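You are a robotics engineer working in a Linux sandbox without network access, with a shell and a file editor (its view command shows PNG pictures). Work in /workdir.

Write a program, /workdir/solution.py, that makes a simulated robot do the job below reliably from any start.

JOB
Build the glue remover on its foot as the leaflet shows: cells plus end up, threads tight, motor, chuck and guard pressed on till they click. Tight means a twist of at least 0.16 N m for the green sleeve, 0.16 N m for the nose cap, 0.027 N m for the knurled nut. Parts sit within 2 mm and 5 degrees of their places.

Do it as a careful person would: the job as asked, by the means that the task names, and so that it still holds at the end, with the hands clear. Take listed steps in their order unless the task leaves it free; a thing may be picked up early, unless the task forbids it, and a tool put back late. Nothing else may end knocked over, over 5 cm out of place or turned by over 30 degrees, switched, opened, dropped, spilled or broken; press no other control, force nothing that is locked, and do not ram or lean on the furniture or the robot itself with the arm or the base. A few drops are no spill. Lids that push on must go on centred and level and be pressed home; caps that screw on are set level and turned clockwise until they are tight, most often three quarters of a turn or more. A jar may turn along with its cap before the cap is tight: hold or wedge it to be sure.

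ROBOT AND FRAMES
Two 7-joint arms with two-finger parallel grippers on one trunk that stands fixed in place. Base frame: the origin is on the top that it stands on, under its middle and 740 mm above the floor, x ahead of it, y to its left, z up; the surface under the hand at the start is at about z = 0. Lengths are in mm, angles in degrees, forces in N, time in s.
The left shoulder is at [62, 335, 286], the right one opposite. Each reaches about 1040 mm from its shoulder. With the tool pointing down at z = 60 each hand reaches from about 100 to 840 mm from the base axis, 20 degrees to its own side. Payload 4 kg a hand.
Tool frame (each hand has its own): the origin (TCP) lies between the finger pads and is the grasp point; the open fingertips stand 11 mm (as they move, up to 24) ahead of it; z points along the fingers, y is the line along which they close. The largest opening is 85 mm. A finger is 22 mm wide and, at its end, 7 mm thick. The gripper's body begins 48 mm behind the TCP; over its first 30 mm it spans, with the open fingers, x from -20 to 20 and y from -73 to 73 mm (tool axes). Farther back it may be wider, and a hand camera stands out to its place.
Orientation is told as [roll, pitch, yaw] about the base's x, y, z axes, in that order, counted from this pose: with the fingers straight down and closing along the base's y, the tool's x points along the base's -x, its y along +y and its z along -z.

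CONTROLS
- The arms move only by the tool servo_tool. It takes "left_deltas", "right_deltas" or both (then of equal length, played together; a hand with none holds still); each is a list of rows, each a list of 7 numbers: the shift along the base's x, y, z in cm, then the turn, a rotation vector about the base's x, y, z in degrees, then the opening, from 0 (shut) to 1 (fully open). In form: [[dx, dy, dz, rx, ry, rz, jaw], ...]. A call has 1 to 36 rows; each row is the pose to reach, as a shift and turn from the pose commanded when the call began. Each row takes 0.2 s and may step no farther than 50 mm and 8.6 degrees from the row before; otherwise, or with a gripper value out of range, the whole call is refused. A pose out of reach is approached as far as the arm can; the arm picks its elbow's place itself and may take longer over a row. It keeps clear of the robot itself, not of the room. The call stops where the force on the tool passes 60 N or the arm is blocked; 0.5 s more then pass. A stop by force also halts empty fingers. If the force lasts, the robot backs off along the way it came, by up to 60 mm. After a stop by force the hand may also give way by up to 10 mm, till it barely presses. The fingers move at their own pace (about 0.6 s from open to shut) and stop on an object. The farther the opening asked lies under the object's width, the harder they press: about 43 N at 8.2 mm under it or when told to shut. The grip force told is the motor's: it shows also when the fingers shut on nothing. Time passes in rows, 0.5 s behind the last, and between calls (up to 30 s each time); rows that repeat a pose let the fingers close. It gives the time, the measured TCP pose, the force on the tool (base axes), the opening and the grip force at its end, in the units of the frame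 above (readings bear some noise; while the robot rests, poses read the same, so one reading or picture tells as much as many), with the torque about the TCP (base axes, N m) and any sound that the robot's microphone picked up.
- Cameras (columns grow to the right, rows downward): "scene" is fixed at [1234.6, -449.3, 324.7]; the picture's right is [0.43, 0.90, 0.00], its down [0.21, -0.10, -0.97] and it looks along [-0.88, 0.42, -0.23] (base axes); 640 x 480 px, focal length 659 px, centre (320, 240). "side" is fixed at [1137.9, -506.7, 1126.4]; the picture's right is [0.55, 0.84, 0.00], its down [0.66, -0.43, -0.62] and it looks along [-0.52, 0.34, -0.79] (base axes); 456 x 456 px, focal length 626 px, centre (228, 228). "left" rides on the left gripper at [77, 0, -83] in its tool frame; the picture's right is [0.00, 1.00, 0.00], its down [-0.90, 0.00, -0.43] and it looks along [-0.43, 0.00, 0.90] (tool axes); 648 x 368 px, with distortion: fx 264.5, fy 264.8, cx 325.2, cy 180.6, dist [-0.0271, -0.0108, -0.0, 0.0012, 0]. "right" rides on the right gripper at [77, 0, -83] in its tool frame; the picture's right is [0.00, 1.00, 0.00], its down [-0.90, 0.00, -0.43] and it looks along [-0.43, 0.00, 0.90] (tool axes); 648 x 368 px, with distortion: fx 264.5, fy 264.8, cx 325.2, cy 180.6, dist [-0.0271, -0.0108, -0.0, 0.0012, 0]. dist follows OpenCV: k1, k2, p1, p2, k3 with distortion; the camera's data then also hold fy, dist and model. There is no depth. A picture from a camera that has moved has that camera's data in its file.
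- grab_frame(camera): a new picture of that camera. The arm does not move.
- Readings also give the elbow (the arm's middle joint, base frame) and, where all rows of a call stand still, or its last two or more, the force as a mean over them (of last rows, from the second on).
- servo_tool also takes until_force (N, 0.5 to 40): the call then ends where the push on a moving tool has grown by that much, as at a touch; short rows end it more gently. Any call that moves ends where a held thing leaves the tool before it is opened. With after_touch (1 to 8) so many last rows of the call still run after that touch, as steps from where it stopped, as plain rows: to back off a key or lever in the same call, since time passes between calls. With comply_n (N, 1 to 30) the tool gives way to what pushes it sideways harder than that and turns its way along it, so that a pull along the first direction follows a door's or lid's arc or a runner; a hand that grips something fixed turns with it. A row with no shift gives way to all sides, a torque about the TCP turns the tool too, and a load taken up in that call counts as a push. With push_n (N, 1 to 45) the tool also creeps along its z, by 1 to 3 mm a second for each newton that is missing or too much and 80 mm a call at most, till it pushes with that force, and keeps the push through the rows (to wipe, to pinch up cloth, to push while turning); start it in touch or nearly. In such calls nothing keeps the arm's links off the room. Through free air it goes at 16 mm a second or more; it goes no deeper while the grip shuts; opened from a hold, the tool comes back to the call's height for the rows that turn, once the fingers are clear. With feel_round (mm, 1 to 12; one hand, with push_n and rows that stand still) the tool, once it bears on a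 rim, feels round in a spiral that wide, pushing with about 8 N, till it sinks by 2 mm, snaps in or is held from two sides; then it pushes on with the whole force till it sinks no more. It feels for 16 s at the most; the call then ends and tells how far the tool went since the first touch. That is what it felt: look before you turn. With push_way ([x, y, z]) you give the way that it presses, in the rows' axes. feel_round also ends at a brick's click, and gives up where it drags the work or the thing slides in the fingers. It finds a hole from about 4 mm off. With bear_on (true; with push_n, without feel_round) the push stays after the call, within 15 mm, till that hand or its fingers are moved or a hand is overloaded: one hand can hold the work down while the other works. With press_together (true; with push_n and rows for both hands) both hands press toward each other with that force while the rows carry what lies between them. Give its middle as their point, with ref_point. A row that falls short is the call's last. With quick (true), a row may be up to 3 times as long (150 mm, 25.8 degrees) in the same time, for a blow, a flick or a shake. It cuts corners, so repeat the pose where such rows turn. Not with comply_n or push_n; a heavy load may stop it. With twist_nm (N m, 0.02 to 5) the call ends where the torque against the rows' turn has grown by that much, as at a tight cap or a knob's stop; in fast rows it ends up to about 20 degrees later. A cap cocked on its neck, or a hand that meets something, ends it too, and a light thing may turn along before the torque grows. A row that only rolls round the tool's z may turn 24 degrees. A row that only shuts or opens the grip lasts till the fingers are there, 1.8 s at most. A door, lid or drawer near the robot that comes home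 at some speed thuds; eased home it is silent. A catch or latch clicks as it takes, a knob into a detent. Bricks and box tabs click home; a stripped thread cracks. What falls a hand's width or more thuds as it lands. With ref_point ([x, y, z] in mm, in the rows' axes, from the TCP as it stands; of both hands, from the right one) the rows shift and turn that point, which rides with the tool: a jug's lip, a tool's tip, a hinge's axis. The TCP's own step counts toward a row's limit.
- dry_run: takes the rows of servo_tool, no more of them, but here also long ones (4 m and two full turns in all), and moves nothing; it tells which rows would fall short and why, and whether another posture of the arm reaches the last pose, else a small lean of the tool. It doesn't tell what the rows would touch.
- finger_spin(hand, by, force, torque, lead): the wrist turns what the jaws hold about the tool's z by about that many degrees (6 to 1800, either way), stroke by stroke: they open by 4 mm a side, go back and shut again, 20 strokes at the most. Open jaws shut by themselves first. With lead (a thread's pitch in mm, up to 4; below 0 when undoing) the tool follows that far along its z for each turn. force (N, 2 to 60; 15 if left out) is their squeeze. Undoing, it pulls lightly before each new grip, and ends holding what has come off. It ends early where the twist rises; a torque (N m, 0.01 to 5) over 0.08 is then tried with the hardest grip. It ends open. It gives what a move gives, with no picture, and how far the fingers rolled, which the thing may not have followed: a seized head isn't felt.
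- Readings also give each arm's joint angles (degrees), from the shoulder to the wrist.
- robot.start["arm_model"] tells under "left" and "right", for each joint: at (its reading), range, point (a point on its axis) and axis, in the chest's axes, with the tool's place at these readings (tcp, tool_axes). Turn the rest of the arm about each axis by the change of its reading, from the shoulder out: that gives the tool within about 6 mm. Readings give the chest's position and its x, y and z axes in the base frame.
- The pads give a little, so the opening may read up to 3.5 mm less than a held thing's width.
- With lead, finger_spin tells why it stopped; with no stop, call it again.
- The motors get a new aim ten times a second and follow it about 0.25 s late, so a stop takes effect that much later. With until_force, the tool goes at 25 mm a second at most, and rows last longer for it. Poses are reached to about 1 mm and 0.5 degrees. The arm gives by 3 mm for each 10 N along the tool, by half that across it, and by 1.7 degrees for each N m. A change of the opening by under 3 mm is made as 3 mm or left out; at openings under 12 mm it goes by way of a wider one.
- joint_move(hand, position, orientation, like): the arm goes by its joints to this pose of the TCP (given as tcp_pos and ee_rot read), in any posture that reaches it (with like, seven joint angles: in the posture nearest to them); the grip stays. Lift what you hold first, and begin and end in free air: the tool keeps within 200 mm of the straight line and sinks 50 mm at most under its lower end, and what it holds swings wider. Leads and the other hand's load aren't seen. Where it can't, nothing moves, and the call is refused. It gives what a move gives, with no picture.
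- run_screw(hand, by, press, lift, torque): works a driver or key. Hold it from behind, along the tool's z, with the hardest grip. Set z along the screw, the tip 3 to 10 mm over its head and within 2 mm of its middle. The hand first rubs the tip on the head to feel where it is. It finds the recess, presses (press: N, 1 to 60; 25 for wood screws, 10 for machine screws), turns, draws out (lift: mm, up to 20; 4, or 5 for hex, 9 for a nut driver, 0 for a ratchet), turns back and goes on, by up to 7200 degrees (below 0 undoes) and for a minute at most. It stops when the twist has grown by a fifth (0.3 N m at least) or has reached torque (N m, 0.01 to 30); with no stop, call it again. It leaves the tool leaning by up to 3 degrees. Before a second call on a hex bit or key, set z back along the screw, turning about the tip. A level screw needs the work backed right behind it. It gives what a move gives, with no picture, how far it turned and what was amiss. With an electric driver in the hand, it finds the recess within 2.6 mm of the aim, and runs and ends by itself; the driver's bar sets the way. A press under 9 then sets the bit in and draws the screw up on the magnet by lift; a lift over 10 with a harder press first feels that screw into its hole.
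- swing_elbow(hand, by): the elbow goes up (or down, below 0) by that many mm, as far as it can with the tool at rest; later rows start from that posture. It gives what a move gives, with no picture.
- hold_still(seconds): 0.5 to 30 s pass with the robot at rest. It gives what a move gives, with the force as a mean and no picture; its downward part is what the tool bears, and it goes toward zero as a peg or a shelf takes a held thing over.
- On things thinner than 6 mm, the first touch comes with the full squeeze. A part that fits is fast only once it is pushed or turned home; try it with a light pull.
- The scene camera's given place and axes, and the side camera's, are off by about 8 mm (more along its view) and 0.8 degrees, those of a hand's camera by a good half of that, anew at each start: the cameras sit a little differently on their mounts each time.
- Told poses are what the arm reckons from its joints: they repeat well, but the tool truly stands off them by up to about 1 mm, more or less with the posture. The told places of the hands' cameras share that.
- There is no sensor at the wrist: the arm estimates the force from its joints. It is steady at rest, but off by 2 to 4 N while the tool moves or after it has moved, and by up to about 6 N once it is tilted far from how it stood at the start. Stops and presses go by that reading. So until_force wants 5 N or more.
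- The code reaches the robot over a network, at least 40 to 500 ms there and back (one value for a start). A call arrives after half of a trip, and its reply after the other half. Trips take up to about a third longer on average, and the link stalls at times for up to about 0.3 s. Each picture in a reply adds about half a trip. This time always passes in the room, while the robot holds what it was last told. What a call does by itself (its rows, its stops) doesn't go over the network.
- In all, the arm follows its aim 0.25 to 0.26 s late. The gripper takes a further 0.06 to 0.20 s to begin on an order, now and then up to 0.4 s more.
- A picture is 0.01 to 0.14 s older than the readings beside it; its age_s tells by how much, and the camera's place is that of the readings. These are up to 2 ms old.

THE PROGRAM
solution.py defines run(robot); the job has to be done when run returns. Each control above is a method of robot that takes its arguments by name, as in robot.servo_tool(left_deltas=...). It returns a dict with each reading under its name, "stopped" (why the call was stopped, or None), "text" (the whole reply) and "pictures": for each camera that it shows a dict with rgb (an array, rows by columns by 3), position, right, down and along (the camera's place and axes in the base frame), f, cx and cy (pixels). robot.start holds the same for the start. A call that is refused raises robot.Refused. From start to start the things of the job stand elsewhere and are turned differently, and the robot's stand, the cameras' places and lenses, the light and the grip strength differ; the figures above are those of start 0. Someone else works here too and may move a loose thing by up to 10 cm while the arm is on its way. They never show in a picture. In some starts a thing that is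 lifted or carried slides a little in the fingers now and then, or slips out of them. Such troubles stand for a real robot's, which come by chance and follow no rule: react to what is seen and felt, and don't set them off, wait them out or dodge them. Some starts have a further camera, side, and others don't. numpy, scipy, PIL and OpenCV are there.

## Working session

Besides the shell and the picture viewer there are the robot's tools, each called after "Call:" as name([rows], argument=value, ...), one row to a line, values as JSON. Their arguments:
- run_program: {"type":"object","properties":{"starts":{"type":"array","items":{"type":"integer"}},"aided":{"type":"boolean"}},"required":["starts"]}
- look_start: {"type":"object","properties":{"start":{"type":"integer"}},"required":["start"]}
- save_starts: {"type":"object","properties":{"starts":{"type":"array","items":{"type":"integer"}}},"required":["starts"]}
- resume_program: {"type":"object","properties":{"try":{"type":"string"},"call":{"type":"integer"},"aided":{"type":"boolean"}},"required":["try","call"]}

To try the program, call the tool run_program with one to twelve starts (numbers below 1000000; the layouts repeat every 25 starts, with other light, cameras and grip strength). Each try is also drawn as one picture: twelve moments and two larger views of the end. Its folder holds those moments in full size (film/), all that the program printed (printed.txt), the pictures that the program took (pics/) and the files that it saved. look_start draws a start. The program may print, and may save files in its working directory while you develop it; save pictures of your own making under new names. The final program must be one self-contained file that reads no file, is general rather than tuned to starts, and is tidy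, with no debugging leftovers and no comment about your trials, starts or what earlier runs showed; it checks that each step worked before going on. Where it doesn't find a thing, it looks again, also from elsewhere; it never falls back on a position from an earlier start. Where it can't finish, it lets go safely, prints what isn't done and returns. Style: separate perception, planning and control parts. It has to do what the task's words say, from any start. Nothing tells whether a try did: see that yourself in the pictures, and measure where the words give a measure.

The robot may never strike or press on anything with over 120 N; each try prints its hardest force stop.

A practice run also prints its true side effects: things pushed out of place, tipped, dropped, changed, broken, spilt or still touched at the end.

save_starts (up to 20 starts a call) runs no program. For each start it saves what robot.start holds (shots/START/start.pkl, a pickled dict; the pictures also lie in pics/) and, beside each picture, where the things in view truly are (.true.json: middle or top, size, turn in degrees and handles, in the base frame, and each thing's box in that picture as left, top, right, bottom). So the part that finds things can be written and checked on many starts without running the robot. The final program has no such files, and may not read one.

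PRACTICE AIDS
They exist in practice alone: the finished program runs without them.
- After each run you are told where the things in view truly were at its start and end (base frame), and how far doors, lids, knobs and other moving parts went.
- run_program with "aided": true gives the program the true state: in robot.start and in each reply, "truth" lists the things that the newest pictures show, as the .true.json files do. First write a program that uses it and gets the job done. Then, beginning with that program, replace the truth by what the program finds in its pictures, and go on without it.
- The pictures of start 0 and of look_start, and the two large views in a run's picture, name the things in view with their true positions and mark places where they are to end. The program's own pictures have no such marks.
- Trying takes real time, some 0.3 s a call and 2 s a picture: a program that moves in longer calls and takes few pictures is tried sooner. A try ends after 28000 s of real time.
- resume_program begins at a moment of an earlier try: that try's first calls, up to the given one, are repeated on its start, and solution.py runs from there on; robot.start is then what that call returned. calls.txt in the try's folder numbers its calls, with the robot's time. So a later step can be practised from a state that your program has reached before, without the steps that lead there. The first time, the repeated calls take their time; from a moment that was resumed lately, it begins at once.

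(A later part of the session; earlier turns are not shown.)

```bash
cd /workdir && cat src/35_search.py src/40_scene.py
```

```text
# ======================================================================================
# Perception: searching the table for things
# ======================================================================================

GRAIN = 2.0


def plan_grid(frame, low, high):
    """A grid of points on the table, between two corners given in a frame."""
    x, y = np.meshgrid(*(np.arange(a, b, GRAIN) for a, b in zip(low, high)))
    return frame(np.dstack([x, y, 0 * x]))


def plan_evidence(views, masks, colours, points):
    """How much the pictures show these colours at each point of a grid."""
    got, total = np.zeros(points.shape[:2], np.float32), 1e-2
    for view, mask in zip(views, masks):
        pixels, local = view.project(points), view.camera.local(points)
        weight = sample(mask, pixels) * (local[..., 2] > 0.5 * norm(local)) * (view.focal[0] / norm(local)) ** 2
        got += weight * sample(np.max([view.likeness(colour) for colour in colours], 0), pixels)
        total = total + weight
    return got / total


def footprint(points):
    """A filter that answers to a patch in the form of these points, with nothing round it."""
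    half = int(norm(points[:, :2]).max() / GRAIN) + 6
    fine = np.zeros((8 * half + 4, 8 * half + 4), np.uint8)
    for x, y in np.round(points[:, :2] * 4 / GRAIN + 4 * half + 1.5).astype(int):
        fine[y, x] = 1
    gap = int(np.clip(half, 9, 31)) // 2 * 2 + 1
    fine = cv2.morphologyEx(fine, cv2.MORPH_CLOSE, np.ones((gap, gap), np.uint8))
    ring = cv2.dilate(fine, cv2.getStructuringElement(cv2.MORPH_ELLIPSE, (33, 33))) - fine
    return cv2.resize((fine / fine.sum() - 0.8 * ring / ring.sum()).astype(np.float32) * 16, None, fx=0.25, fy=0.25,
                      interpolation=cv2.INTER_AREA)


def patches(layers, grid, yaws, count):
    """The likeliest places and yaws of a thing. Each layer is a plan of evidence and the points that it should show."""
    answers = np.array([sum(cv2.filter2D(evidence, -1, footprint(points @ turn(Z * yaw).T),
                                         borderType=cv2.BORDER_CONSTANT) for evidence, points in layers) for yaw in yaws])
    best, found = answers.max(0), []
    for _ in range(count):
        row, col = np.unravel_index(best.argmax(), best.shape)
        if best[row, col] < 0.12:
            break
        found.append((grid[row, col], heading(grid[0, 1] - grid[0, 0]) + yaws[answers[:, row, col].argmax()]))
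        cv2.circle(best, (int(col), int(row)), int(norm(layers[0][1][:, :2]).max() / GRAIN) + 3, 0, -1)
    return found


def best_views(views, shape, pose, others=(), count=3):
    """The views that show most of a thing, and largest."""
    points = pose(shape.points[::max(1, len(shape.points) // 40)])
    shown = np.array([unhidden(view, points, others).mean() for view in views])
    worth = shown ** 2 * [view.scale(pose.p) for view in views]
    return [views[k] for k in np.argsort(-worth)[:count] if shown[k] > 0.4 and worth[k] > 0.4 * worth.max()]


def rating(views, shape, pose, others=()):
    """How well the pictures agree with a thing at this pose, from 0 to 1."""
    return max(edge_score(views, shape, pose, others), 0.0) * colour_score(views, shape, pose, others) ** 0.5


def settle(views, shape, pose, freedom, others=()):
    """Fit a guessed pose to the views that show it best. Gives its rating and the pose."""
    views = best_views(views, shape, pose, others)
    pose = refine(views, shape, pose, freedom, others=others, reaches=(5, 3.5, 2.5, 2, 1.5))
    return rating(views, shape, pose, others), pose


def search_foot(view, grid):
    """The foot's rating and pose, but for a half turn."""
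    mask = view.uncovered([])
    layers = [(plan_evidence([view], [mask], ("metal", "black"), grid + Z * PLATE_TOP), FOOT.points),
              (plan_evidence([view], [mask], ("black",), grid + Z * 24), FOOT.points[FOOT.points[:, 2] > 20])]
    fits = [settle([view], FOOT, upright(p, yaw), [12, 12, 0, 0, 0, 5])
            for p, yaw in patches(layers, grid, np.arange(0, 180, 6), 4)]
    return max(fits, key=lambda fit: fit[0], default=(0.0, None))


def fit_foot_freely(view, expected, others):
    """The foot's rating and pose in a close picture from a camera whose place is still unsure."""
    guesses = [expected]
    _, found = search_foot(view, plan_grid(expected, (-150, -150), (150, 150)))
    if found is not None:
        found = upright(found.p, expected.yaw + wrap(found.yaw - expected.yaw, 180))
        guesses += [found.shifted(unit(found.p - view.camera.p) * depth) for depth in range(-24, 25, 8)]
    return max((settle([view], FOOT, guess, [8, 8, 8, 1, 1, 3], others) for guess in guesses), key=lambda fit: fit[0])


def facing_mat(views, foot):
    """The foot's pose turned so that its y points across the wide part of the mat."""
    def mat_behind(frame):
        grid = plan_grid(frame, (-400, 125), (400, 200))
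        return plan_evidence(views, [view.uncovered([]) for view in views], ("mat",), grid).mean()

    return max((foot, foot.turned(turn(Z * 180))), key=mat_behind)


def search_leaflet(views, foot):
    """The leaflet's rating and pose, from the line where it meets the mat behind the foot."""
    grid = plan_grid(foot, (-480, 40), (480, 400))
    mat = plan_evidence(views, [view.uncovered([]) for view in views], ("mat",), grid)
    paper = plan_evidence(views, [view.uncovered([]) for view in views], ("white", "metal"), grid + Z * 10)
    along, across = np.meshgrid(np.arange(-130, 131) * GRAIN, np.arange(-80, 81) * GRAIN)
    best = []
    for yaw in range(-30, 31, 2):
        x, y, _ = np.moveaxis(np.dstack([along, across, 0 * along]) @ turn(Z * yaw), -1, 0)
        front, face = (np.abs(x) < 210) & (y < 0) & (y > -25), (np.abs(x) < 210) & (y > 4) & (y < 30)
        answer = sum(cv2.filter2D(plan, -1, (strip / strip.sum()).astype(np.float32), borderType=cv2.BORDER_CONSTANT)
                     for plan, strip in ((mat, front), (paper, face)))
        at = np.unravel_index(answer.argmax(), answer.shape)
        best.append((answer[at], upright(grid[at], foot.yaw + yaw) @ Pose(-Y * LEAFLET.low[1])))
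    answer, pose = max(best, key=lambda found: found[0])
    return answer / 2, refine(views, LEAFLET, pose, [25, 8, 0, 0, 0, 2], foot.R, reaches=(14, 10, 7, 5))


def screw_pixels(view, foot, others):
    """The dark sockets of the foot's screws in a picture, as (index, pixel)."""
    grey, found = np.log(view.rgb.mean(2) + 10), []
    for index, screw in enumerate(foot(SCREWS)):
        if unhidden(view, screw + 6 * np.array([X, Y, -X, -Y]), others).all():
            size, guess = view.scale(screw), view.project(screw)
            dip = cv2.GaussianBlur(grey, (0, 0), 1.7 * size) - cv2.GaussianBlur(grey, (0, 0), 0.9 * size)
            offsets = np.dstack(np.meshgrid(*[np.linspace(-2.5, 2.5, 101) * size] * 2))
            depth = cv2.remap(dip, (guess + offsets).astype(np.float32), None, cv2.INTER_CUBIC)
            if depth.max() > 0.04:
                weight = np.maximum(depth - 0.7 * depth.max(), 0)
                found.append((index, guess + (offsets * weight[..., None]).sum((0, 1)) / weight.sum()))
    return found


def solve_mount(sightings, foot):
    """How a hand's camera sits off its told place, and the foot's pose, from sightings of the screws
    as (view, index, pixel). Also gives the typical miss in pixels."""
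    def unpack(x):
        return Pose(x[:3], turn(x[3:6])), upright(np.r_[foot.p[:2], MAT_TOP] + x[6:9], foot.yaw + x[9])

    def misses(x):
        mount, place = unpack(x)
        return np.concatenate([view.project(place(SCREWS[index]), view.told @ mount) - pixel
                               for view, index, pixel in sightings])

    expected = np.array([6, 6, 6, 0.5, 0.5, 0.5, 30, 30, 0.15, 5])
    x = np.zeros(10)
    for width in (3.0, 0.6):
        x = least_squares(lambda x: np.r_[misses(x), 0.4 * x / expected], x, loss="soft_l1", f_scale=width).x
    return *unpack(x), float(np.median(np.abs(misses(x))))


def turned_to_marks(views, shape, pose, others=()):
    """Find the turn about its axis at which a round part's holes or pins fit the pictures."""
    options = [pose @ upright((0, 0, 0), yaw) for yaw in range(-90, 90, 5)]
    scores = np.array([edge_score(views, shape, option, others) for option in options])
    return refine(views, shape, options[scores.argmax()], [1, 1, 0, 0, 0, 4], others=others, reaches=(2, 1.5, 1.5))


def fit_resting(views, part, pose, others=(), span=0.0, wobble=0.0):
    """Fit a part that rests on a top, where it may lean by wobble. Gives its rating and pose."""
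    shape, lying = part.shape, way_of(pose) == "side"
    views = best_views(views, shape, pose, others)
    if span:
        pose = seek(views, shape, pose, span, (-18, -9, 0, 9, 18) if lying else (0,), others)
    score, pose = settle(views, shape, pose, [6, 6, 0, wobble, wobble, 10 * lying], others)
    if part.keyed and score > 0.1:
        pose = turned_to_marks(views, shape, pose, others)
        score = rating(views, shape, pose, others)
    return score * (0.3 + 0.7 * surround_score(views, shape, pose, others)), pose


def fit_gripped(view, part, pose, others):
    """The pose in the tool frame of a part that the fingers have just shut on where it rested."""
    closing = view.tool.R[:, 1]
    crosswise = abs(pose.axis @ closing) < 0.7
    if crosswise:
        pose = pose.turned(swing(pose.axis, pose.axis - closing * (pose.axis @ closing)), pose(part.shape.middle))
    pose = pose.shifted(-closing * view.tool.local(pose(Z * part.height / 2))[1])
    level = unit(closing * [1, 1, 0])
    axes = np.array([np.cross(level, Z), level, Z]).T
    freedom = [1.0, 0.3, 0.5, 0.2, 1.5 if part.stand else 0.3, 3.0 if part.keyed else 0.3]
    return view.tool.inv() @ refine([view], part.shape, pose, freedom, axes, others=others, reaches=(4, 3, 2, 1.5, 1.5))


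def fit_held(view, part, held):
    """The pose in the tool frame of a carried part, which may have slid between the pads."""
    shape, axes, expected = part.shape, view.tool.R[:, [2, 0, 1]], view.tool @ held
    best, needed = expected, edge_score([view], shape, expected) + 0.1
    for start in (expected, seek([view], shape, expected, 9, range(-20, 21, 5), axes=axes, steps=19)):
        pose = refine([view], shape, start, [2, 2, 0.2, 0.2, 0.2, 4], axes)
        score = edge_score([view], shape, pose)
        if score > needed:
            best, needed = pose, score
    return view.tool.inv() @ best
# ======================================================================================
# Perception: what is known of the table
# ======================================================================================

class Scene:
    """Where the things are, as far as the pictures have shown. Parts are loose on the table, or built
    on the foot; a part that is neither is in the hand or has to be searched for."""

    LIKELY, SURE = 0.2, 0.33

    def __init__(self, views, shoulders):
        grid = plan_grid(Pose(), (100, -450), (900, 450))
        self.foot_rating, self.foot = max((search_foot(view, grid) for view in views), key=lambda fit: fit[0])
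        self.posts = [(POST, Pose([*p[:2], 0])) for p in [*shoulders, np.zeros(3)]]
        self.block, self.loose, self.built, self.last_seen, self.ruled_out = None, {}, {}, {}, []
        if self.foot is not None:
            self.foot = facing_mat(views, self.foot)
            self.leaflet = max((search_leaflet([view], self.foot) for view in views), key=lambda fit: fit[0])[1]

    def pose_of(self, part):
        return self.built.get(part) or self.loose.get(part)

    def forget(self, part):
        if self.pose_of(part) is not None:
            self.last_seen[part] = self.pose_of(part).p
        self.built.pop(part, None)
        self.loose.pop(part, None)

    def things(self, but=None):
        """All that stands on the table, as (shape, pose)."""
        return [(FOOT, self.foot), (LEAFLET, self.leaflet), (LEAFLET_STAND, self.leaflet)] \
            + [(BLOCK, self.block)] * (self.block is not None) \
            + [(part.shape, pose) for part, pose in {**self.loose, **self.built}.items() if part is not but]

    def near(self, point, but=None):
        """The things that might hide something at this point."""
        return [(shape, pose) for shape, pose in self.things(but)
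                if shape not in (LEAFLET, LEAFLET_STAND) and norm((pose(shape.middle) - point)[:2]) < shape.reach + 70]

    def walls(self):
        """The walls, as (normal, offset): the room is where normal @ point < offset."""
        behind, left = self.foot.R[:, 1], -self.foot.R[:, 0]
        return [(behind, behind @ self.foot.p + TABLE_HIGH[1]), (left, left @ self.foot.p - TABLE_LOW[0])]

    def ground(self, points):
        """These points, moved to the top of whatever is under them."""
        points = np.array(points, float)
        points[..., 2] = MAT_TOP
        for shape, pose, top in ((FOOT, self.foot, PLATE_TOP), (BLOCK, self.block, BLOCK_TOP)):
            if pose is not None:
                points[..., 2] += top * (np.abs(pose.local(points)[..., :2]) < shape.high[:2]).all(-1)
        return points

    # ---- loose things

    def whole_grid(self):
        return plan_grid(self.foot, TABLE_LOW + 15, (TABLE_HIGH[0] - 15, 330))

    def grid_round(self, point, reach):
        middle = self.foot.local(point)[:2].clip(TABLE_LOW + 40, TABLE_HIGH - 40)
        return plan_grid(self.foot, np.maximum(middle - reach, TABLE_LOW + 5), np.minimum(middle + reach, TABLE_HIGH - 15))

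    def update(self, views, grid):
        """Forget the things that these views show to be gone, and search a grid for the missing ones."""
        if self.block is not None and self._gone(views, BLOCK, self.block):
            self.block = None
        if self.block is None:
            self._search_block(views, grid)
        for part in sorted(PARTS, key=lambda part: -part.shape.areas.sum()):
            if part in self.loose and self._gone(views, part.shape, self.loose[part], part):
                self.forget(part)
            if self.pose_of(part) is None:
                self.search(part, views, grid)

    def _gone(self, views, shape, pose, part=None):
        others = [thing for thing in self.near(pose.p, part) if thing[0] is not shape]
        views = [view for view in best_views(views, shape, pose, others) if view.scale(pose.p) * shape.high[0] > 4]
        return bool(views) and colour_score(views, shape, pose, others) < (0.5 if shape is BLOCK else 0.15)

    def _search_block(self, views, grid):
        masks = [view.uncovered(self.things()[:3] + self.posts) for view in views]
        evidence = plan_evidence(views, masks, ("block", "pine"), grid + Z * BLOCK_TOP)
        fits = [settle(views, BLOCK, upright(p * [1, 1, 0] + Z * MAT_TOP, yaw), [8, 8, 0, 0, 0, 4])
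                for p, yaw in patches([(evidence, BLOCK.points)], grid, np.arange(0, 180, 4), 2)]
        score, pose = max(fits, key=lambda fit: fit[0], default=(0.0, None))
        self.block = pose if score > self.SURE else None

    def search(self, part, views, grid, hint=None):
        """Take the likeliest place of a loose part in these views, if there is one. Gives its rating."""
        span = min(12, part.shape.reach / 2)
        stands = [self.block @ upright((0, 0, 0), yaw) @ Pose(part.stand) for yaw in (0, 180)] \
            if part.stand and self.block else []
        score, pose = self._best(part, [fit_resting(views, part, stand, self.near(stand.p, part), 4, 1.0)
                                        for stand in stands])
        if score > (0.08 if part.radius < 3 else self.LIKELY):
            score += self.SURE
        else:
            guesses = [hint] * (hint is not None) + list(self._guesses(part, views, grid))
            score, pose = self._best(part, [self._fit_loose(part, views, guess, span) for guess in guesses])
        if score > self.LIKELY:
            self.loose[part] = pose
        return score

    def _guesses(self, part, views, grid):
        """Poses at which the pictures suggest a part."""
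        masks = [view.uncovered([thing for thing in self.things(part) if thing[0] is not BLOCK] + self.posts)
                 for view in views]
        for way, yaws in (("up", [0]), ("side", np.arange(0, 360, 15)))[:1 + part.rolls]:
            rest = part.resting(way)
            evidence = plan_evidence(views, masks, part.colours, self.ground(grid) + Z * rest(Z * part.centre)[2])
            for p, yaw in patches([(evidence, rest(part.shape.points))], grid, yaws, 3):
                yield part.resting(way, self.ground(p), yaw)
        if part.radius < 15 and norm(grid - self.foot.p).min() < 40:
            tower = self.tower()
            for x, y in itertools.product((-38, 0, 38), (-20, 20)):
                pose = part.resting("up", self.foot([x, y, PLATE_TOP]))
                yield seek(best_views(views, part.shape, pose, tower), part.shape, pose, 19, (0,), tower, self.foot.R, 27)

    def _fit_loose(self, part, views, guess, span):
        others = self.near(guess.p, part)
        score, pose = fit_resting(views, part, guess, others, span)
        centre = pose(part.shape.middle)
        grounded = part.resting(way_of(pose), self.ground(centre), heading(np.cross(pose.R[:, 1], Z)))
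        if norm(grounded(part.shape.middle) - centre) > 2:
            return fit_resting(views, part, grounded, others, span)
        return score, pose

    def _best(self, part, fits):
        """The best of these fits that isn't ruled out or inside another thing."""
        def possible(pose):
            centre = pose(part.shape.middle)
            core = centre + (pose(part.shape.points[::7]) - centre) * 0.4
            return norm((centre - self.foot.p)[:2]) > 23 \
                and not any(other is part and norm(centre - place) < 10 for other, place in self.ruled_out) \
                and not any((np.abs(place.local(core) - shape.middle) < 0.7 * (shape.high - shape.middle)).all(1).mean() > 0.5
                            for shape, place in self.near(centre, part) if shape not in (FOOT, BLOCK))

        return max((fit for fit in fits if fit[0] > 0 and possible(fit[1])), key=lambda fit: fit[0], default=(0.0, None))

    def rule_out(self, part, pose):
        self.ruled_out.append((part, pose(part.shape.middle)))
        self.forget(part)

    def tell_ends(self, part, views):
        """Settle which way round a loose part rests. Gives the lead of that way over the next best."""
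        pose = self.loose[part]
        if not part.rolls or part.radius < 3:
            return 1.0
        ground, others = self.ground(pose(part.shape.middle)), self.near(pose.p, part)
        options = [pose, part.reversed(pose)]
        if part.height < 2.5 * part.radius:
            options += [part.resting("side", ground, yaw) for yaw in range(0, 360, 45)] \
                + [part.resting(way, ground) for way in ("up", "down")]
        fits = sorted((fit_resting(views, part, option, others, 4) for option in options), key=lambda fit: -fit[0])
        score, self.loose[part] = fits[0]
        return score - next((other for other, pose in fits if pose.axis @ fits[0][1].axis < 0.8), 0.0)

    def sharpen_round(self, part, views):
        """Fit the close neighbours of a part anew."""
        centre = self.loose[part](part.shape.middle)
        if self.block is not None and np.abs(self.block.local(centre)[1]) < 90:
            score, pose = settle(views, BLOCK, self.block, [1.5, 2, 0, 0, 0, 0.7])
            self.block = pose if score > self.SURE else self.block
        for other, pose in list(self.loose.items()):
            if other is not part and not other.stand \
                    and norm(pose(other.shape.middle) - centre) < part.shape.reach + other.shape.reach + 30:
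                score, pose = fit_resting(views, other, pose, self.near(pose.p, other), 4)
                if score > self.SURE:
                    self.loose[other] = pose

    # ---- the foot and what is built on it

    def rebase(self, foot):
        """Take over another reckoning of the foot's place."""
        change = foot @ self.foot.inv()
        self.foot, self.built = foot, {part: change @ pose for part, pose in self.built.items()}

    def tower(self, but=None):
        return [(FOOT, self.foot)] + [(part.shape, pose) for part, pose in self.built.items() if part is not but]

    def tower_top(self, but=None):
        return max(self.foot.local(pose(shape.points))[:, 2].max() for shape, pose in self.tower(but))

    def seat(self, part, height):
        """The pose of a part in line with its seat, with its bottom at this height over the foot's base."""
        host = self.built.get(NAMED.get(part.host))
        if host is None:
            return self.foot @ Pose([part.offset, 0, height])
        top = host(Z * NAMED[part.host].shape.high[2])
        return upright([*top[:2], self.foot.p[2] + height], host.yaw if part.keyed else self.foot.yaw)

    def misplacement(self, view, but=None, others=()):
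        """How far the tower seems to stand off its known place in this view, which is the arm's error."""
        return refine([view], Group(self.tower(but)), Pose(), [0.8, 0.8, 0.5, 0, 0, 0], others=others,
                      reaches=(3, 2, 1.5, 1.5)).p

    def measure(self, part, views, heights):
        """Fit a part on the tower, trying these heights of its bottom. Gives its rating and pose."""
        others, fits = self.tower(part), []
        for height in heights:
            pose = refine(views, part.shape, self.seat(part, height), [0.8, 0.8, 2, 3, 3, 3 * part.keyed], others=others)
            fits.append((rating(views, part.shape, pose, others), pose))
        return max(fits, key=lambda fit: fit[0])
```

```bash
cd /workdir && cat src/50_kinematics.py src/60_planning.py
```

```text
# ======================================================================================
# Planning: the arms' kinematics and what they have to keep clear of
# ======================================================================================

def turns_about(axis, degrees):
    """One rotation matrix for each angle."""
    K = np.cross(np.eye(3), axis)
    angle = np.radians(degrees)[:, None, None]
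    return np.eye(3) + np.sin(angle) * K + (1 - np.cos(angle)) * (K @ K)


def zyz_angles(R, branch):
    """Euler angles z, y, z of each matrix; the middle one has the sign of branch."""
    return np.degrees([np.arctan2(branch * R[:, 1, 2], branch * R[:, 0, 2]),
                       branch * np.arccos(R[:, 2, 2].clip(-1, 1)),
                       np.arctan2(branch * R[:, 2, 1], -branch * R[:, 2, 0])]).T


def stacked(poses):
    return np.array([pose.p for pose in poses]), np.array([pose.R for pose in poses])


class Chain:
    """Kinematics of one arm. All methods work on many postures at once."""

    HAND_BALLS = np.array([[0, 0, -260, 44], [0, 0, -210, 42], [0, 0, -160, 42], [0, 0, -115, 44], [0, 0, -80, 46],
                           [74, 0, -97, 32], [58, 22, -154, 34], [58, -22, -154, 34], [-42, 0, -92, 30],
                           [0, 52, -75, 30], [0, -52, -75, 30], [0, 54, -38, 28], [0, -54, -38, 28],
                           [0, 46, -2, 20], [0, -46, -2, 20], [0, 0, 5, 24]], float)
    LINK_BALLS = [(1, 3, share, radius) for share, radius in ((0.2, 62), (0.4, 52), (0.6, 52), (0.8, 60), (1, 68))] \
        + [(3, 5, share, radius) for share, radius in ((0.25, 58), (0.5, 48), (0.75, 48), (1, 54))]

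    def __init__(self, start, side):
        model = start["arm_model"][side]
        chest = Pose(start["chest position"], np.array(start["chest axes"]).T)
        self.at = np.array(model["at"], float)
        self.low, self.high = np.array(model["range"], float).T
        self.points, self.axes = chest(model["point"]), unit(np.array(model["axis"]) @ chest.R.T)
        self.tool = chest @ Pose(model["tcp"], Rotation.from_matrix(np.array(model["tool_axes"]).T).as_matrix())
        p, R, joints, axes = self.forward(np.zeros(7))
        self.straight_tool, self.sense = R[0], np.sign(axes[0, :, 1] + axes[0, :, 2])
        self.shoulder = np.array([*joints[0, 0, :2], joints[0, 1, 2]])
        self.upper, self.fore, self.hand = np.diff([*joints[0, [1, 3, 5], 2], p[0, 2]])
        self.base = np.array([[*self.shoulder[:2], z, r] for z, r in ((40, 54), (110, 54), (190, 56), (280, 66))])
        self.radii = np.array([ball[3] for ball in self.LINK_BALLS] + list(self.HAND_BALLS[:, 3]))

    def forward(self, q):
        """The tool's place and axes, and a point on each joint and its axis."""
        q = np.atleast_2d(q)
        R, shift, joints, axes = np.tile(np.eye(3), (len(q), 1, 1)), np.zeros((len(q), 3)), [], []
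        for j in range(7):
            joints.append(R @ self.points[j] + shift)
            axes.append(R @ self.axes[j])
            R = R @ turns_about(self.axes[j], q[:, j] - self.at[j])
            shift = joints[-1] - R @ self.points[j]
        return R @ self.tool.p + shift, R @ self.tool.R, np.stack(joints, 1), np.stack(axes, 1)

    def pose(self, q):
        p, R, _, _ = self.forward(q)
        return Pose(p[0], R[0])

    def balls(self, q):
        """Centres of the balls that cover the links and the hand."""
        p, R, joints, _ = self.forward(q)
        links = [joints[:, a] + share * (joints[:, b] - joints[:, a]) for a, b, share, _ in self.LINK_BALLS]
        return np.concatenate([np.stack(links, 1), p[:, None] + self.HAND_BALLS[:, :3] @ R.transpose(0, 2, 1)], 1)

    def solve(self, p, R, q, steps=6):
        """Move postures the least that brings the tool to the poses; also tells which got there."""
        q = np.array(np.atleast_2d(q), float)
        for step in range(steps + 1):
            at, axes_at, joints, axes = self.forward(q)
            error = np.hstack([(p - at) / 300, Rotation.from_matrix(R @ axes_at.transpose(0, 2, 1)).as_rotvec()])
            if step < steps:
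                J = np.concatenate([np.cross(axes, at[:, None] - joints) / 300, axes], 2)
                move = (J @ np.linalg.solve(J.transpose(0, 2, 1) @ J + 3e-4 * np.eye(6), error[..., None]))[..., 0]
                q += np.degrees(move * np.minimum(1, 0.35 / np.abs(move).max(1, keepdims=True).clip(1e-9)))
        return q, norm(error) < 1.0 / 300

    def slack(self, q):
        """Degrees from each posture to the nearest end of a joint; a stretched elbow is an end."""
        return np.minimum(np.minimum(q - self.low, self.high - q).min(-1), q[..., 3] - 14)

    def postures(self, poses, swivels=(0, -20, 20, -40, 40, -62, 62, -85, 85)):
        """All postures for these tool poses, as (index of the pose, joint angles)."""
        p, R = stacked(poses)
        line = p - R[:, :, 2] * self.hand - self.shoulder
        span = norm(line)
        near = np.flatnonzero((span < self.upper + self.fore - 3) & (span > 235))
        index, swivel = np.repeat(near, len(swivels)), np.radians(np.tile(swivels, len(near)))[:, None]
        if not len(index):
            return index, np.zeros((0, 7))
        along, span = unit(line[index]), span[index, None]
        lift = np.arccos((self.upper ** 2 + span ** 2 - self.fore ** 2) / (2 * self.upper * span))
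        up = unit(Z - along * along[:, 2:] + 1e-6)
        upper = along * np.cos(lift) + (up * np.cos(swivel) + np.cross(along, up) * np.sin(swivel)) * np.sin(lift)
        fore = unit(line[index] - upper * self.upper)
        hinge = unit(np.cross(upper, fore))
        shoulder = np.stack([np.cross(hinge, upper), hinge, upper], -1)
        elbow = np.degrees(np.arccos((upper * fore).sum(1).clip(-1, 1)))
        wrist = (shoulder @ turns_about(Y, elbow)).transpose(0, 2, 1) @ R[index] @ self.straight_tool.T
        q = np.vstack([np.c_[zyz_angles(shoulder, a), elbow, zyz_angles(wrist, b)] for a in (1, -1) for b in (1, -1)])
        index, q = np.tile(index, 4), q * self.sense
        keep = (self.slack(q) > -3) & (np.abs(q[:, 0]) < 135) & (np.abs(q[:, 2]) < 140)
        if not keep.any():
            return index[keep], q[keep]
        index = index[keep]
        q, reached = self.solve(p[index], R[index], q[keep], 3)
        keep = reached & (self.slack(q) > 2)
        return index[keep], q[keep]

    def awkwardness(self, q):
        """A cost for postures: joints near their ends, a low elbow, a wrist bent the other way."""
        room = np.minimum(q - self.low, self.high - q)
        elbow = self.forward(q)[2][:, 3]
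        return (np.maximum(0, 1 - room / [30, 20, 30, 18, 35, 20, 35]) ** 2).sum(1) * 2 \
            + np.maximum(0, 620 - elbow[:, 2]) / 400 + np.abs(q[:, 2]) / 200 + np.abs(q[:, 4]) / 300 \
            + 0.3 * (q[:, 5] < 0) + np.maximum(0, 35 - q[:, 3]) / 30


def hand_boxes(width, opening):
    """Boxes (lower and upper corners) round a hand whose fingers move between two widths."""
    tip, short, inner, outer = fingertip(width), fingertip(opening), width / 2, opening / 2
    half = [[[-11, inner, short - 38], [11, outer + 7.5, tip]],
            [[-7.5, inner + 6, short - 38], [7.5, outer + 14, tip - 7]],
            [[-20, inner - 4, short - 58], [20, outer + 34, tip - 35]],
            [[-23, 0, -98], [23, max(outer + 35, 69), -44]]]
    boxes = half + [[[a[0], -b[1], a[2]], [b[0], -a[1], b[2]]] for a, b in half]
    return np.array(boxes + [[[-44, -48, -310], [44, 48, -56]], [[30, -24, -127], [106, 24, -67]],
                             [[-65, -23, -120], [-30, 23, -64]], [[30, -52, -175], [95, 52, -133]]], float)


def box_gap(boxes, points):
    """Distance from the nearest of the points to the nearest of the boxes."""
    if not len(points):
        return np.inf
    return float(norm(np.maximum(np.maximum(boxes[:, None, 0] - points, points - boxes[:, None, 1]), 0)).min())


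def box_corners(boxes):
    return np.concatenate([boxes[:, pick, [0, 1, 2]] for pick in itertools.product((0, 1), repeat=3)])


class Obstacles:
    """The table, walls, the mast, the other arm and the things, as one arm has to avoid them."""

    MAST = np.array([[0, 0, 30, 56], [-15, 0, 105, 72]] + [[-25 - 13.5 * k, 0, 140 + 63 * k, 42] for k in range(13)])

    def __init__(self, chain, walls, other_balls, points):
        self.chain, self.walls, self.points = chain, walls, np.reshape(points, (-1, 3))
        self.fixed = np.vstack([self.MAST, other_balls])
        self.tree = cKDTree(self.points) if len(self.points) else None

    def arm_gap(self, q, with_hand=True, load=None):
        """Clearance of each posture. Without the hand, its nearness to table and things is left to
        hand_gap. load is a held thing, as a ball (x, y, z, r) in the tool frame."""
        chain, links = self.chain, len(self.chain.LINK_BALLS)
        centres, radii = chain.balls(q), chain.radii
        if load is not None:
            p, R, _, _ = chain.forward(q)
            centres, radii = np.concatenate([centres, (p + R @ load[:3])[:, None]], 1), np.r_[radii, load[3]]
        gaps = (norm(centres[:, :, None] - self.fixed[:, :3]) - self.fixed[:, 3]).min(2) - radii
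        for normal, offset in self.walls:
            gaps = np.minimum(gaps, offset - centres @ normal - radii)
        own = np.concatenate([np.broadcast_to(chain.base[:, :3], (len(centres), 4, 3)), centres[:, :3]], 1)
        own_gaps = (norm(centres[:, :, None] - own[:, None]) - np.r_[chain.base[:, 3], radii[:3]]).min(2) - radii
        gaps[:, links - 1:] = np.minimum(gaps, own_gaps)[:, links - 1:]
        count = len(radii) if with_hand else links + 2
        near = centres[:, :count, 2]
        if self.tree is not None:
            near = np.minimum(near, self.tree.query(centres[:, :count], distance_upper_bound=140)[0])
        gaps[:, :count] = np.minimum(gaps[:, :count], near - radii[:count])
        return gaps.min(1)

    def hand_gap(self, poses, boxes):
        """The least clearance, up to 5 mm, between the things and the hand's boxes at these tool poses."""
        gap, corners = 5.0, box_corners(boxes)
        for pose in poses:
            if pose(corners)[:, 2].min() < MAT_TOP - 0.1:
                return 0.0
            local = pose.local(self.points[self.points[:, 2] > pose(corners)[:, 2].min() - 5])
            gap = min(gap, box_gap(boxes, local[((local > corners.min(0) - 5) & (local < corners.max(0) + 5)).all(1)]))
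            if gap == 0:
                break
        return gap

    def route(self, start, goal, load=None):
        """Postures that lead from start to goal in straight, free joint moves, or None."""
        ends = self.arm_gap(np.array([start, goal]), load=load)

        def free(a, b):
            q = np.linspace(a, b, int(np.abs(b - a).max() / 2.5) + 2)
            needed = np.minimum(28.0, np.minimum(ends[0] - 3 + 0.6 * norm(q - start), ends[1] - 3 + 0.6 * norm(q - goal)))
            return bool((self.arm_gap(q, load=load) > needed).all())

        if free(start, goal):
            return [goal]
        random = np.random.default_rng(0)
        trees = [[[start]], [[goal]]]
        for spread in np.linspace(12, 70, 24):
            vias = start + random.uniform(0, 1, (60, 1)) * (goal - start) + random.normal(0, spread, (60, 7))
            vias = vias[self.chain.slack(vias) > 3]
            vias = vias[self.arm_gap(vias, load=load) > 35] if len(vias) else vias
            for via in sorted(vias, key=lambda v: norm(v - start) + norm(v - goal))[:8]:
                joined = []
                for tree in trees:
                    paths = sorted(tree, key=lambda path: norm(path[-1] - via) + 40 * len(path))[:3]
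                    path = next((path for path in paths if free(path[-1], via)), None)
                    joined.append(path)
                    if path:
                        tree.append(path + [via])
                if all(joined):
                    return joined[0][1:] + [via] + joined[1][::-1]
        return None
# ======================================================================================
# Planning: where to look from
# ======================================================================================

def viewpoints(camera, target, distance):
    """Tool poses that point the camera at the target, and the camera's direction at each."""
    poses, directions = [], []
    for slant, azimuth in itertools.product((0, 25.5, 42, 58), range(0, 360, 30)):
        R = turn(Z * azimuth) @ turn(-Y * slant) @ np.array([Y, X, -Z]).T
        poses.append(Pose(target - R[:, 2] * distance, R) @ camera.inv())
        directions.append(R[:, 2])
    return poses, np.array(directions)


def travel(q, other):
    """A cost for the way between postures."""
    change = np.abs(q - other)
    return change.max(-1) / 400 + change.sum(-1) / 1000


def rated_postures(obstacles, q_now, poses, costs):
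    """Free postures for the poses, as (cost, posture)."""
    index, q = obstacles.chain.postures(poses)
    if not len(index):
        return []
    gap = obstacles.arm_gap(q)
    cost = costs[index] + obstacles.chain.awkwardness(q) + travel(q, q_now) + np.maximum(0, 25 - gap) / 30
    return list(zip(cost[gap > 6], q[gap > 6]))


def parking_posture(chain, walls):
    """A posture high above the arm's own base."""
    options = np.array([[swivel, -12, 0, 66, 0, 108, 90] for swivel in (0, -10, 10, -20, 20)], float)
    gaps = Obstacles(chain, walls, np.zeros((0, 4)), []).arm_gap(options)
    return options[np.minimum(gaps, 45).argmax()]


def balls_of(chain, q):
    return np.vstack([np.c_[chain.balls(q)[0], chain.radii], chain.base])
```

```bash
cd /workdir && cat src/62_grasps.py src/70_control.py
```

```text
# ======================================================================================
# Planning: how to hold a part and where to take it
# ======================================================================================

# The tool's pose in the part's frame, the part's width between the pads, and a cost.
Hold = namedtuple("Hold", "pose width cost")
# One carry. above and over are the postures from which the hand goes straight down, at either end,
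# and opening gives the fingers' opening at either end.
Carry = namedtuple("Carry", "cost side grasp width opening above goal over")
# An arm that could do a move: what it has to avoid, its present posture and what choosing it costs.
Worker = namedtuple("Worker", "side obstacles posture extra")

TILTS = (0, 18, 35, 45, 56, 66, 78, 90, 105, 122, 135, 145, 162, 180)
STEEPEST_LEAN = 56
PAD_BOXES, FINGER_BOXES = [0, 4], [0, 1, 4, 5]


def lean_of(tilt, way):
    """The hand's angle to the vertical, when it is at tilt to the axis of a part that rests this way."""
    return abs(tilt - {"up": 0, "side": 90, "down": 180, "seat": 0}[way])


def holds_at(part, tilt, flip, ways, underfoot, by_neck=False):
    """The best holds from the part's +x side, at one tilt to its axis, that keep the hand off the top
    that it rests on in these ways. underfoot is the free height under the part."""
    low, high, radius = part.neck if by_neck else (max(part.band[0], 0) if "seat" in ways else 0.5, part.band[1], part.radius)
    R, width, spared = turn(Y * tilt) @ TOOL_DOWN @ turn(Z * flip), 2 * radius, (0, low) if by_neck else part.spared
    boxes, tip = hand_boxes(width, width + 12), fingertip(width)
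    ends = np.outer([min(low, part.band[0]), high], R[2])
    across, along = (a.ravel() for a in np.meshgrid(np.arange(round(ends[:, 0].min()) - 11, ends[:, 0].max() + 11),
                                                    np.arange(ends[:, 2].min(), ends[:, 2].max() + 20, 0.4) - tip))
    places = across[:, None] * R[:, 0] + along[:, None] * R[:, 2]
    room = np.full(len(places), 6.0)
    for way, free in zip(ways, (underfoot, 0.0)):
        normal, level, used = {"up": (Z, 1.0 - free, boxes), "down": (-Z, 1.0 - part.shape.high[2] - free, boxes),
                               "side": (X, min(1.0, part.radius / 4) - part.radius, boxes),
                               "seat": (Z, part.band[0], boxes[PAD_BOXES])}[way]
        room = np.minimum(room, places @ normal + (box_corners(used) @ R.T @ normal).min() - level)
    across, along, places, room = (a[room >= 0] for a in (across, along, places, room))

    def inside_pad(start, end, length):
        z = np.arange(start + 0.25, end, 0.5)
        sideways, depth = z * R[2, 0] - across[:, None], tip - (z * R[2, 2] - along[:, None])
        return np.minimum(11 - np.abs(sideways), np.minimum(depth, length - depth)), sideways, depth

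    margin, sideways, depth = inside_pad(low, high, 26)
    firm = (margin / min(2.5, 0.7 * part.radius)).clip(0, 1)
    length = firm.sum(1) * 0.5
    share = firm / (2 * length[:, None] + 1e-6)
    costs = 2.5 * (1 - np.minimum(length / min(high - low, 14), 1)) + 0.03 * np.abs((share * sideways).sum(1)) \
        + 0.02 * np.abs((share * depth).sum(1) - 8) + 0.03 * (6 - room)
    usable = length > 0.33 * min(high - low, 12)
    if spared:
        usable &= inside_pad(*spared, 90)[0].max(1) < -0.5
    if not usable.any():
        return []
    holds, bins = [], np.digitize(across, np.linspace(across[usable].min(), across[usable].max(), 6)[1:-1])
    for k in set(bins[usable]):
        best = np.argmin(costs + 100 * ~(usable & (bins == k)))
        pose = Pose(places[best], R)
        if box_gap(np.delete(boxes, FINGER_BOXES, 0), pose.local(part.shape.points)) > 0:
            holds.append(Hold(pose, width, costs[best] + 0.8 * by_neck))
    return holds


def end_holds(part):
    """Holds by both ends, for a lying part that has no room beside it or lies crosswise far away."""
    length, holds = part.shape.high[2], []
    for lean, flip, offset in itertools.product((0, -20, 20, -40, 40), (0, 180), (0, -4, 4, -7, 7)):
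        R = turn(Z * lean) @ np.array([-Y, Z, -X]).T @ turn(Z * flip)
        lowest = (offset * R[0, 0] - 11 * abs(R[0, 0]) + part.radius - 1.0) / -R[0, 2]
        if lowest > 2.5 and length < 72:
            pose = Pose(Z * length / 2 + R @ [offset, 0, min(lowest, 9.0) - fingertip(length)], R)
            holds.append(Hold(pose, length, 2.0 + abs(offset) / 8 + abs(lean) / 45 + max(0, 5 - lowest) / 3))
    return holds


def holds_for(part, ways, underfoot):
    """Holds that take a part from resting one way to resting another way, or to its seat; best first."""
    holds = end_holds(part) if ways == ("side", "side") else []
    for tilt, flip in itertools.product(TILTS, (0, 180)):
        leans = [lean_of(tilt, way) for way in ways]
        if max(leans[0], leans[1] / (1 + (ways[1] == "seat"))) <= STEEPEST_LEAN and not (flip and tilt % 180 == 0):
            extra = tilt / 70 + 1.2 * (flip > 0) if ways[1] == "seat" else sum(leans) / 90
            for by_neck in (False, True)[:1 + (part.neck is not None and ways == ("side", "side"))]:
                holds += [hold._replace(cost=hold.cost + extra)
                          for hold in holds_at(part, tilt, flip, ways, underfoot, by_neck)]
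    return sorted(holds, key=lambda hold: hold.cost)


def approaches(obstacles, poses, least_lift, load=None, elbow_room=40.0):
    """Ways to come straight down to these tool poses, as (index of the pose, raised posture, cost)."""
    chain, (p, R) = obstacles.chain, stacked(poses)
    index, q = chain.postures(poses)
    found = [(index[:0], q[:0], np.zeros(0))]
    costs = chain.awkwardness(q) if len(q) else None
    for lift in (0, least_lift / 2, least_lift, least_lift + 50, least_lift + 110):
        if not len(q):
            break
        q, reached = chain.solve(p[index] + Z * lift, R[index], q, 4)
        gap = obstacles.arm_gap(q, with_hand=False)
        costs = costs + np.maximum(0, elbow_room - gap) / 70
        alive = reached & (chain.slack(q) > 3) & (gap > 8)
        clear = alive & (obstacles.arm_gap(q, load=load) > 12) if lift >= least_lift else alive & False
        found.append((index[clear], q[clear], costs[clear]))
        index, q, costs = (a[alive & ~clear] for a in (index, q, costs))
    return [np.concatenate([f[k] for f in found]) for k in range(3)]


def room_to_open(obstacles, tool, width):
    """The opening at which the hand fits at a pose, and a cost for how tight it is; None if it doesn't fit."""
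    options = []
    for side_gap, cost in ((7.0, 0.0), (4.0, 0.3), (2.0, 1.0)):
        opening = min(width + 2 * side_gap, 85.0)
        gap = obstacles.hand_gap([tool.shifted(Z * lift) for lift in (0, 8, 20, 45)], hand_boxes(width, opening))
        if gap > 0.6:
            options.append((cost + max(0, 4 - gap) / 2.5, opening))
        if gap > 4:
            break
    return min(options, default=None)


def plan_carry(scene, part, way, goal, workers):
    """The best carry of a part to a goal pose, where it will rest this way and may be turned about the
    vertical. None if there is no carry."""
    start, things, best = scene.pose_of(part), workers[0].obstacles, None
    ways = (way_of(start), way)
    underfoot = start(part.shape.points)[:, 2].min() - scene.ground(start(part.shape.middle))[2]
    rolls = np.array([180] if ways[0] == "side" else range(0, 360, 15 if part.keyed else 30))
    yaws = np.arange(0, 360, 15 if part.keyed else 30)
    drop = scene.tower_top(part) + 25 - part.heights.lodged if way == "seat" else 60
    for hold in holds_for(part, ways, underfoot if underfoot > 3 else 0.0):
        if best is not None and best.cost < hold.cost + 1.6:
            break
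        grasps = [upright((0, 0, 0), roll) @ hold.pose for roll in rolls]
        picks = [(k, room) for k, grasp in enumerate(grasps) if (room := room_to_open(things, start @ grasp, hold.width))]
        if not picks:
            continue
        rest = goal @ upright((0, 0, 0), 180 * (way == "side"))
        goals = [rest.turned(turn(Z * yaw), rest(Z * part.height / 2)) for yaw in yaws]
        places = [(k, room) for k, pose in enumerate(goals) if (room := room_to_open(things, pose @ hold.pose, hold.width))]
        load = np.r_[hold.pose.local(part.shape.middle), part.shape.reach]
        for side, obstacles, q_now, extra in workers if places else ():
            if best is not None and best.cost < hold.cost + extra + 1.0:
                continue
            i, above, pick_costs = approaches(obstacles, [start @ grasps[k] for k, _ in picks], 60, load)
            if not len(i):
                continue
            j, over, place_costs = approaches(obstacles, [goals[k] @ hold.pose for k, _ in places], drop, load)
            if not len(j):
                continue
            (pick, pick_room), (place, place_room) = (map(np.array, zip(*found)) for found in (picks, places))
            costs = (pick_costs + pick_room[i, 0] + travel(above, q_now) / 2)[:, None] + place_costs \
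                + place_room[j, 0] + travel(above[:, None], over) + hold.cost + extra
            if part.keyed and way == "seat":
                costs[(rolls[pick[i], None] - yaws[place[j]]) % 180 != 0] = np.inf
            a, b = np.unravel_index(costs.argmin(), costs.shape)
            if costs[a, b] < (best.cost if best else 50):
                roll = upright((0, 0, 0), -rolls[pick[i[a]]])
                best = Carry(costs[a, b], side, grasps[pick[i[a]]], hold.width,
                             (pick_room[i[a], 1], place_room[j[b], 1]), above[a], goals[place[j[b]]] @ roll, over[b])
    return best


def plan_stand(poses, lift, workers, elbow_room):
    """The best way down to one of these tool poses, as (side, index of the pose, raised posture), or None."""
    options = []
    for side, obstacles, q_now, extra in workers:
        index, raised, costs = approaches(obstacles, poses, lift, elbow_room=elbow_room)
        costs = costs + travel(raised, q_now) / 2 + np.abs(raised[:, 6]) / 250 + extra
        options += [(costs[k], side, index[k], raised[k]) for k in np.argsort(costs)[:1]]
    return min(options, key=lambda option: option[0])[1:] if options else None


def free_spots(scene, obstacles, count=2):
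    """Roomy places on the table that an arm reaches easily, best first."""
    spots = plan_grid(scene.foot, (-450, -290), (450, 170))[::10, ::10].reshape(-1, 3) * [1, 1, 0] + Z * MAT_TOP
    fixed = np.vstack([obstacles.points, Obstacles.MAST[:2, :3], [pose.p for _, pose in scene.posts]])
    room = cKDTree(fixed[:, :2]).query(spots[:, :2])[0]
    costs = np.maximum(0, 130 - room) / 40 + np.abs(norm((spots - obstacles.chain.shoulder)[:, :2]) - 470) / 150 \
        + norm(spots - scene.foot.p) / 500 + 100 * (room < 60) + 100 * (spots[:, 0] < 180)
    chosen = []
    for _ in range(count):
        if costs.min() < 50:
            chosen.append(spots[costs.argmin()])
            costs += 100 * (norm(spots - chosen[-1]) < 130)
    return chosen


def plan_set_down(scene, part, workers):
    """The best carry of a part to a free spot, or None."""
    ways = {"up": ["up"], "side": ["side", "up"], "down": ["side"] * part.rolls}[way_of(scene.pose_of(part))]
    for way in ways:
        carries = [plan_carry(scene, part, way, part.resting(way, spot), [worker])
                   for worker in workers for spot in free_spots(scene, worker.obstacles)]
        if any(carries):
            return min(filter(None, carries), key=lambda carry: carry.cost)
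    return None


def plan_toward_seat(scene, part, workers, patient):
    """The next carry of a part: to its seat, or first to a handier spot if that is needed or, when
    patient, clearly easier. Gives the carry and whether it ends at the seat."""
    direct = plan_carry(scene, part, "seat", scene.seat(part, part.heights.lodged), workers)
    if direct and (direct.cost < 5.5 or not patient):
        return direct, True
    detour = plan_set_down(scene, part, workers)
    if direct and (detour is None or direct.cost < detour.cost + 1.5):
        return direct, True
    return detour, False
# ======================================================================================
# Control: one arm with its hand and camera
# ======================================================================================

class Setback(Exception):
    """A step didn't work; it may be tried again."""


class Arm:
    OPEN = 85.0

    def __init__(self, robot, side):
        self.robot, self.side = robot, side
        self.chain, self.snapped = Chain(robot.start, side), False
        self._read(robot.start)
        self.aim, self.opening = self.pose, min(self.width, self.OPEN)
        first = View(robot.start["pictures"][side])
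        self.told_camera, self.mat = self.pose.inv() @ first.told, first.mat
        self.mount, self.foot = Pose(), None

    def _read(self, reply):
        def reading(name):
            return np.array(reply[self.side + "_" + name], float)

        self.reply = reply
        self.pose = Pose(reading("tcp_pos"),
                         Rotation.from_euler("xyz", reading("ee_rot"), degrees=True).as_matrix() @ TOOL_DOWN)
        self.q, self.force, self.width = reading("joint angles"), reading("wrist_force"), float(reading("grip_width"))
        self.snapped |= any(sound in str(reply.get("heard")) for sound in ("snap", "click"))

    @property
    def camera(self):
        """The camera's pose in the tool frame."""
        return self.told_camera @ self.mount

    def said(self, word):
        return word in self.reply["text"]

    def view_of(self, picture):
        view = View(picture, self.mount, width=self.width, mat=self.mat)
        view.tool = view.told @ self.told_camera.inv()
        return view

    def look(self):
        return self.view_of(self.robot.grab_frame(camera=self.side)["pictures"][self.side])

    def play(self, poses, opening=None, **options):
        """Send these poses as rows. Returns why the arm stopped early, or None."""
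        self.opening = self.opening if opening is None else float(np.clip(opening, 0, self.OPEN))
        for first in range(0, len(poses), 36):
            batch = poses[first:first + 36]
            rows = [[*map(float, (pose.p - self.aim.p) / 10), *map(float, rotvec(pose.R @ self.aim.R.T)),
                     self.opening / self.OPEN] for pose in batch]
            self._read(self.robot.servo_tool(**{self.side + "_deltas": rows}, **options))
            stopped = self.reply["stopped"] or ("out of reach" if self.said("out of reach") else None)
            self.aim = self.pose if stopped or "push_n" in options else batch[-1]
            if stopped:
                return stopped
        return None

    def move(self, *goals, step=30.0, turn_step=6.0, rest=0, opening=None, **options):
        """Go through the goals in straight lines, then rest for some rows."""
        poses, last = [], self.aim
        for goal in goals:
            distance, angle = last.gap(goal)
            count = int(max(1, np.ceil(distance / step), np.ceil(angle / turn_step)))
            poses += [last.toward(goal, (k + 1) / count) for k in range(count)]
            last = goal
        return self.play(poses + [last] * rest, opening, **options)

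    def grip(self, opening):
        self.play([self.aim] * 3, opening)
        return self.width

    def sink(self, depth, step, force):
        """Go straight down, in rows of this length, until the tool touches. Tells whether it did."""
        return self.move(self.aim.shifted(-Z * depth), step=step, until_force=force) is not None

    def align(self, point, target):
        """Correct the aim until a point in the tool frame stands over the target."""
        for _ in range(3):
            miss = (target - self.pose(point)) * [1, 1, 0]
            if norm(miss) < 0.35:
                break
            self.play([self.aim.shifted(0.8 * miss)] * 2)

    def push(self, force, poses=None, **options):
        """Press straight down with a force, while going through these poses."""
        self.play(poses or [self.aim] * 6, push_n=float(np.clip(force, 2, 45)), push_way=[0, 0, -1], **options)

    def spin(self, by, thread):
        """Turn what is between the fingers. Gives how far they rolled and whether it is tight."""
        self._read(self.robot.finger_spin(hand=self.side, by=by, force=thread.squeeze, torque=thread.torque,
                                          lead=float(np.copysign(thread.pitch, by))))
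        self.aim, self.opening = self.pose, min(self.width, self.OPEN)
        return float(self.reply.get("fingers rolled", 0.0)), "torque asked" in str(self.reply["stopped"])

    def joint_move(self, q):
        pose = self.chain.pose(q)
        angles = Rotation.from_matrix(pose.R @ TOOL_DOWN).as_euler("xyz", degrees=True)
        self._read(self.robot.joint_move(hand=self.side, position=pose.p.tolist(), orientation=angles.tolist(),
                                         like=q.tolist()))
        self.aim = self.pose if self.reply["stopped"] else pose
        if self.reply["stopped"]:
            raise Setback("the %s arm was stopped on its way: %s" % (self.side, self.reply["stopped"]))

    def follow(self, route):
        """Go through postures, in joint moves short enough for the tool to stay near their chord."""
        route = list(route)
        while route:
            p = self.chain.forward(np.linspace(self.q, route[0], 13))[0]
            bows = norm(p - np.linspace(p[0], p[-1], 13)).max() > 110 or p[:, 2].min() < p[[0, -1], 2].min() - 25
            try:
                if not bows:
                    self.joint_move(route[0])
                    route.pop(0)
                    continue
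            except self.robot.Refused as refusal:
                if np.abs(route[0] - self.q).max() < 8:
                    raise Setback("a joint move of the %s arm was refused: %s" % (self.side, refusal))
            route.insert(0, (self.q + route[0]) / 2)
```

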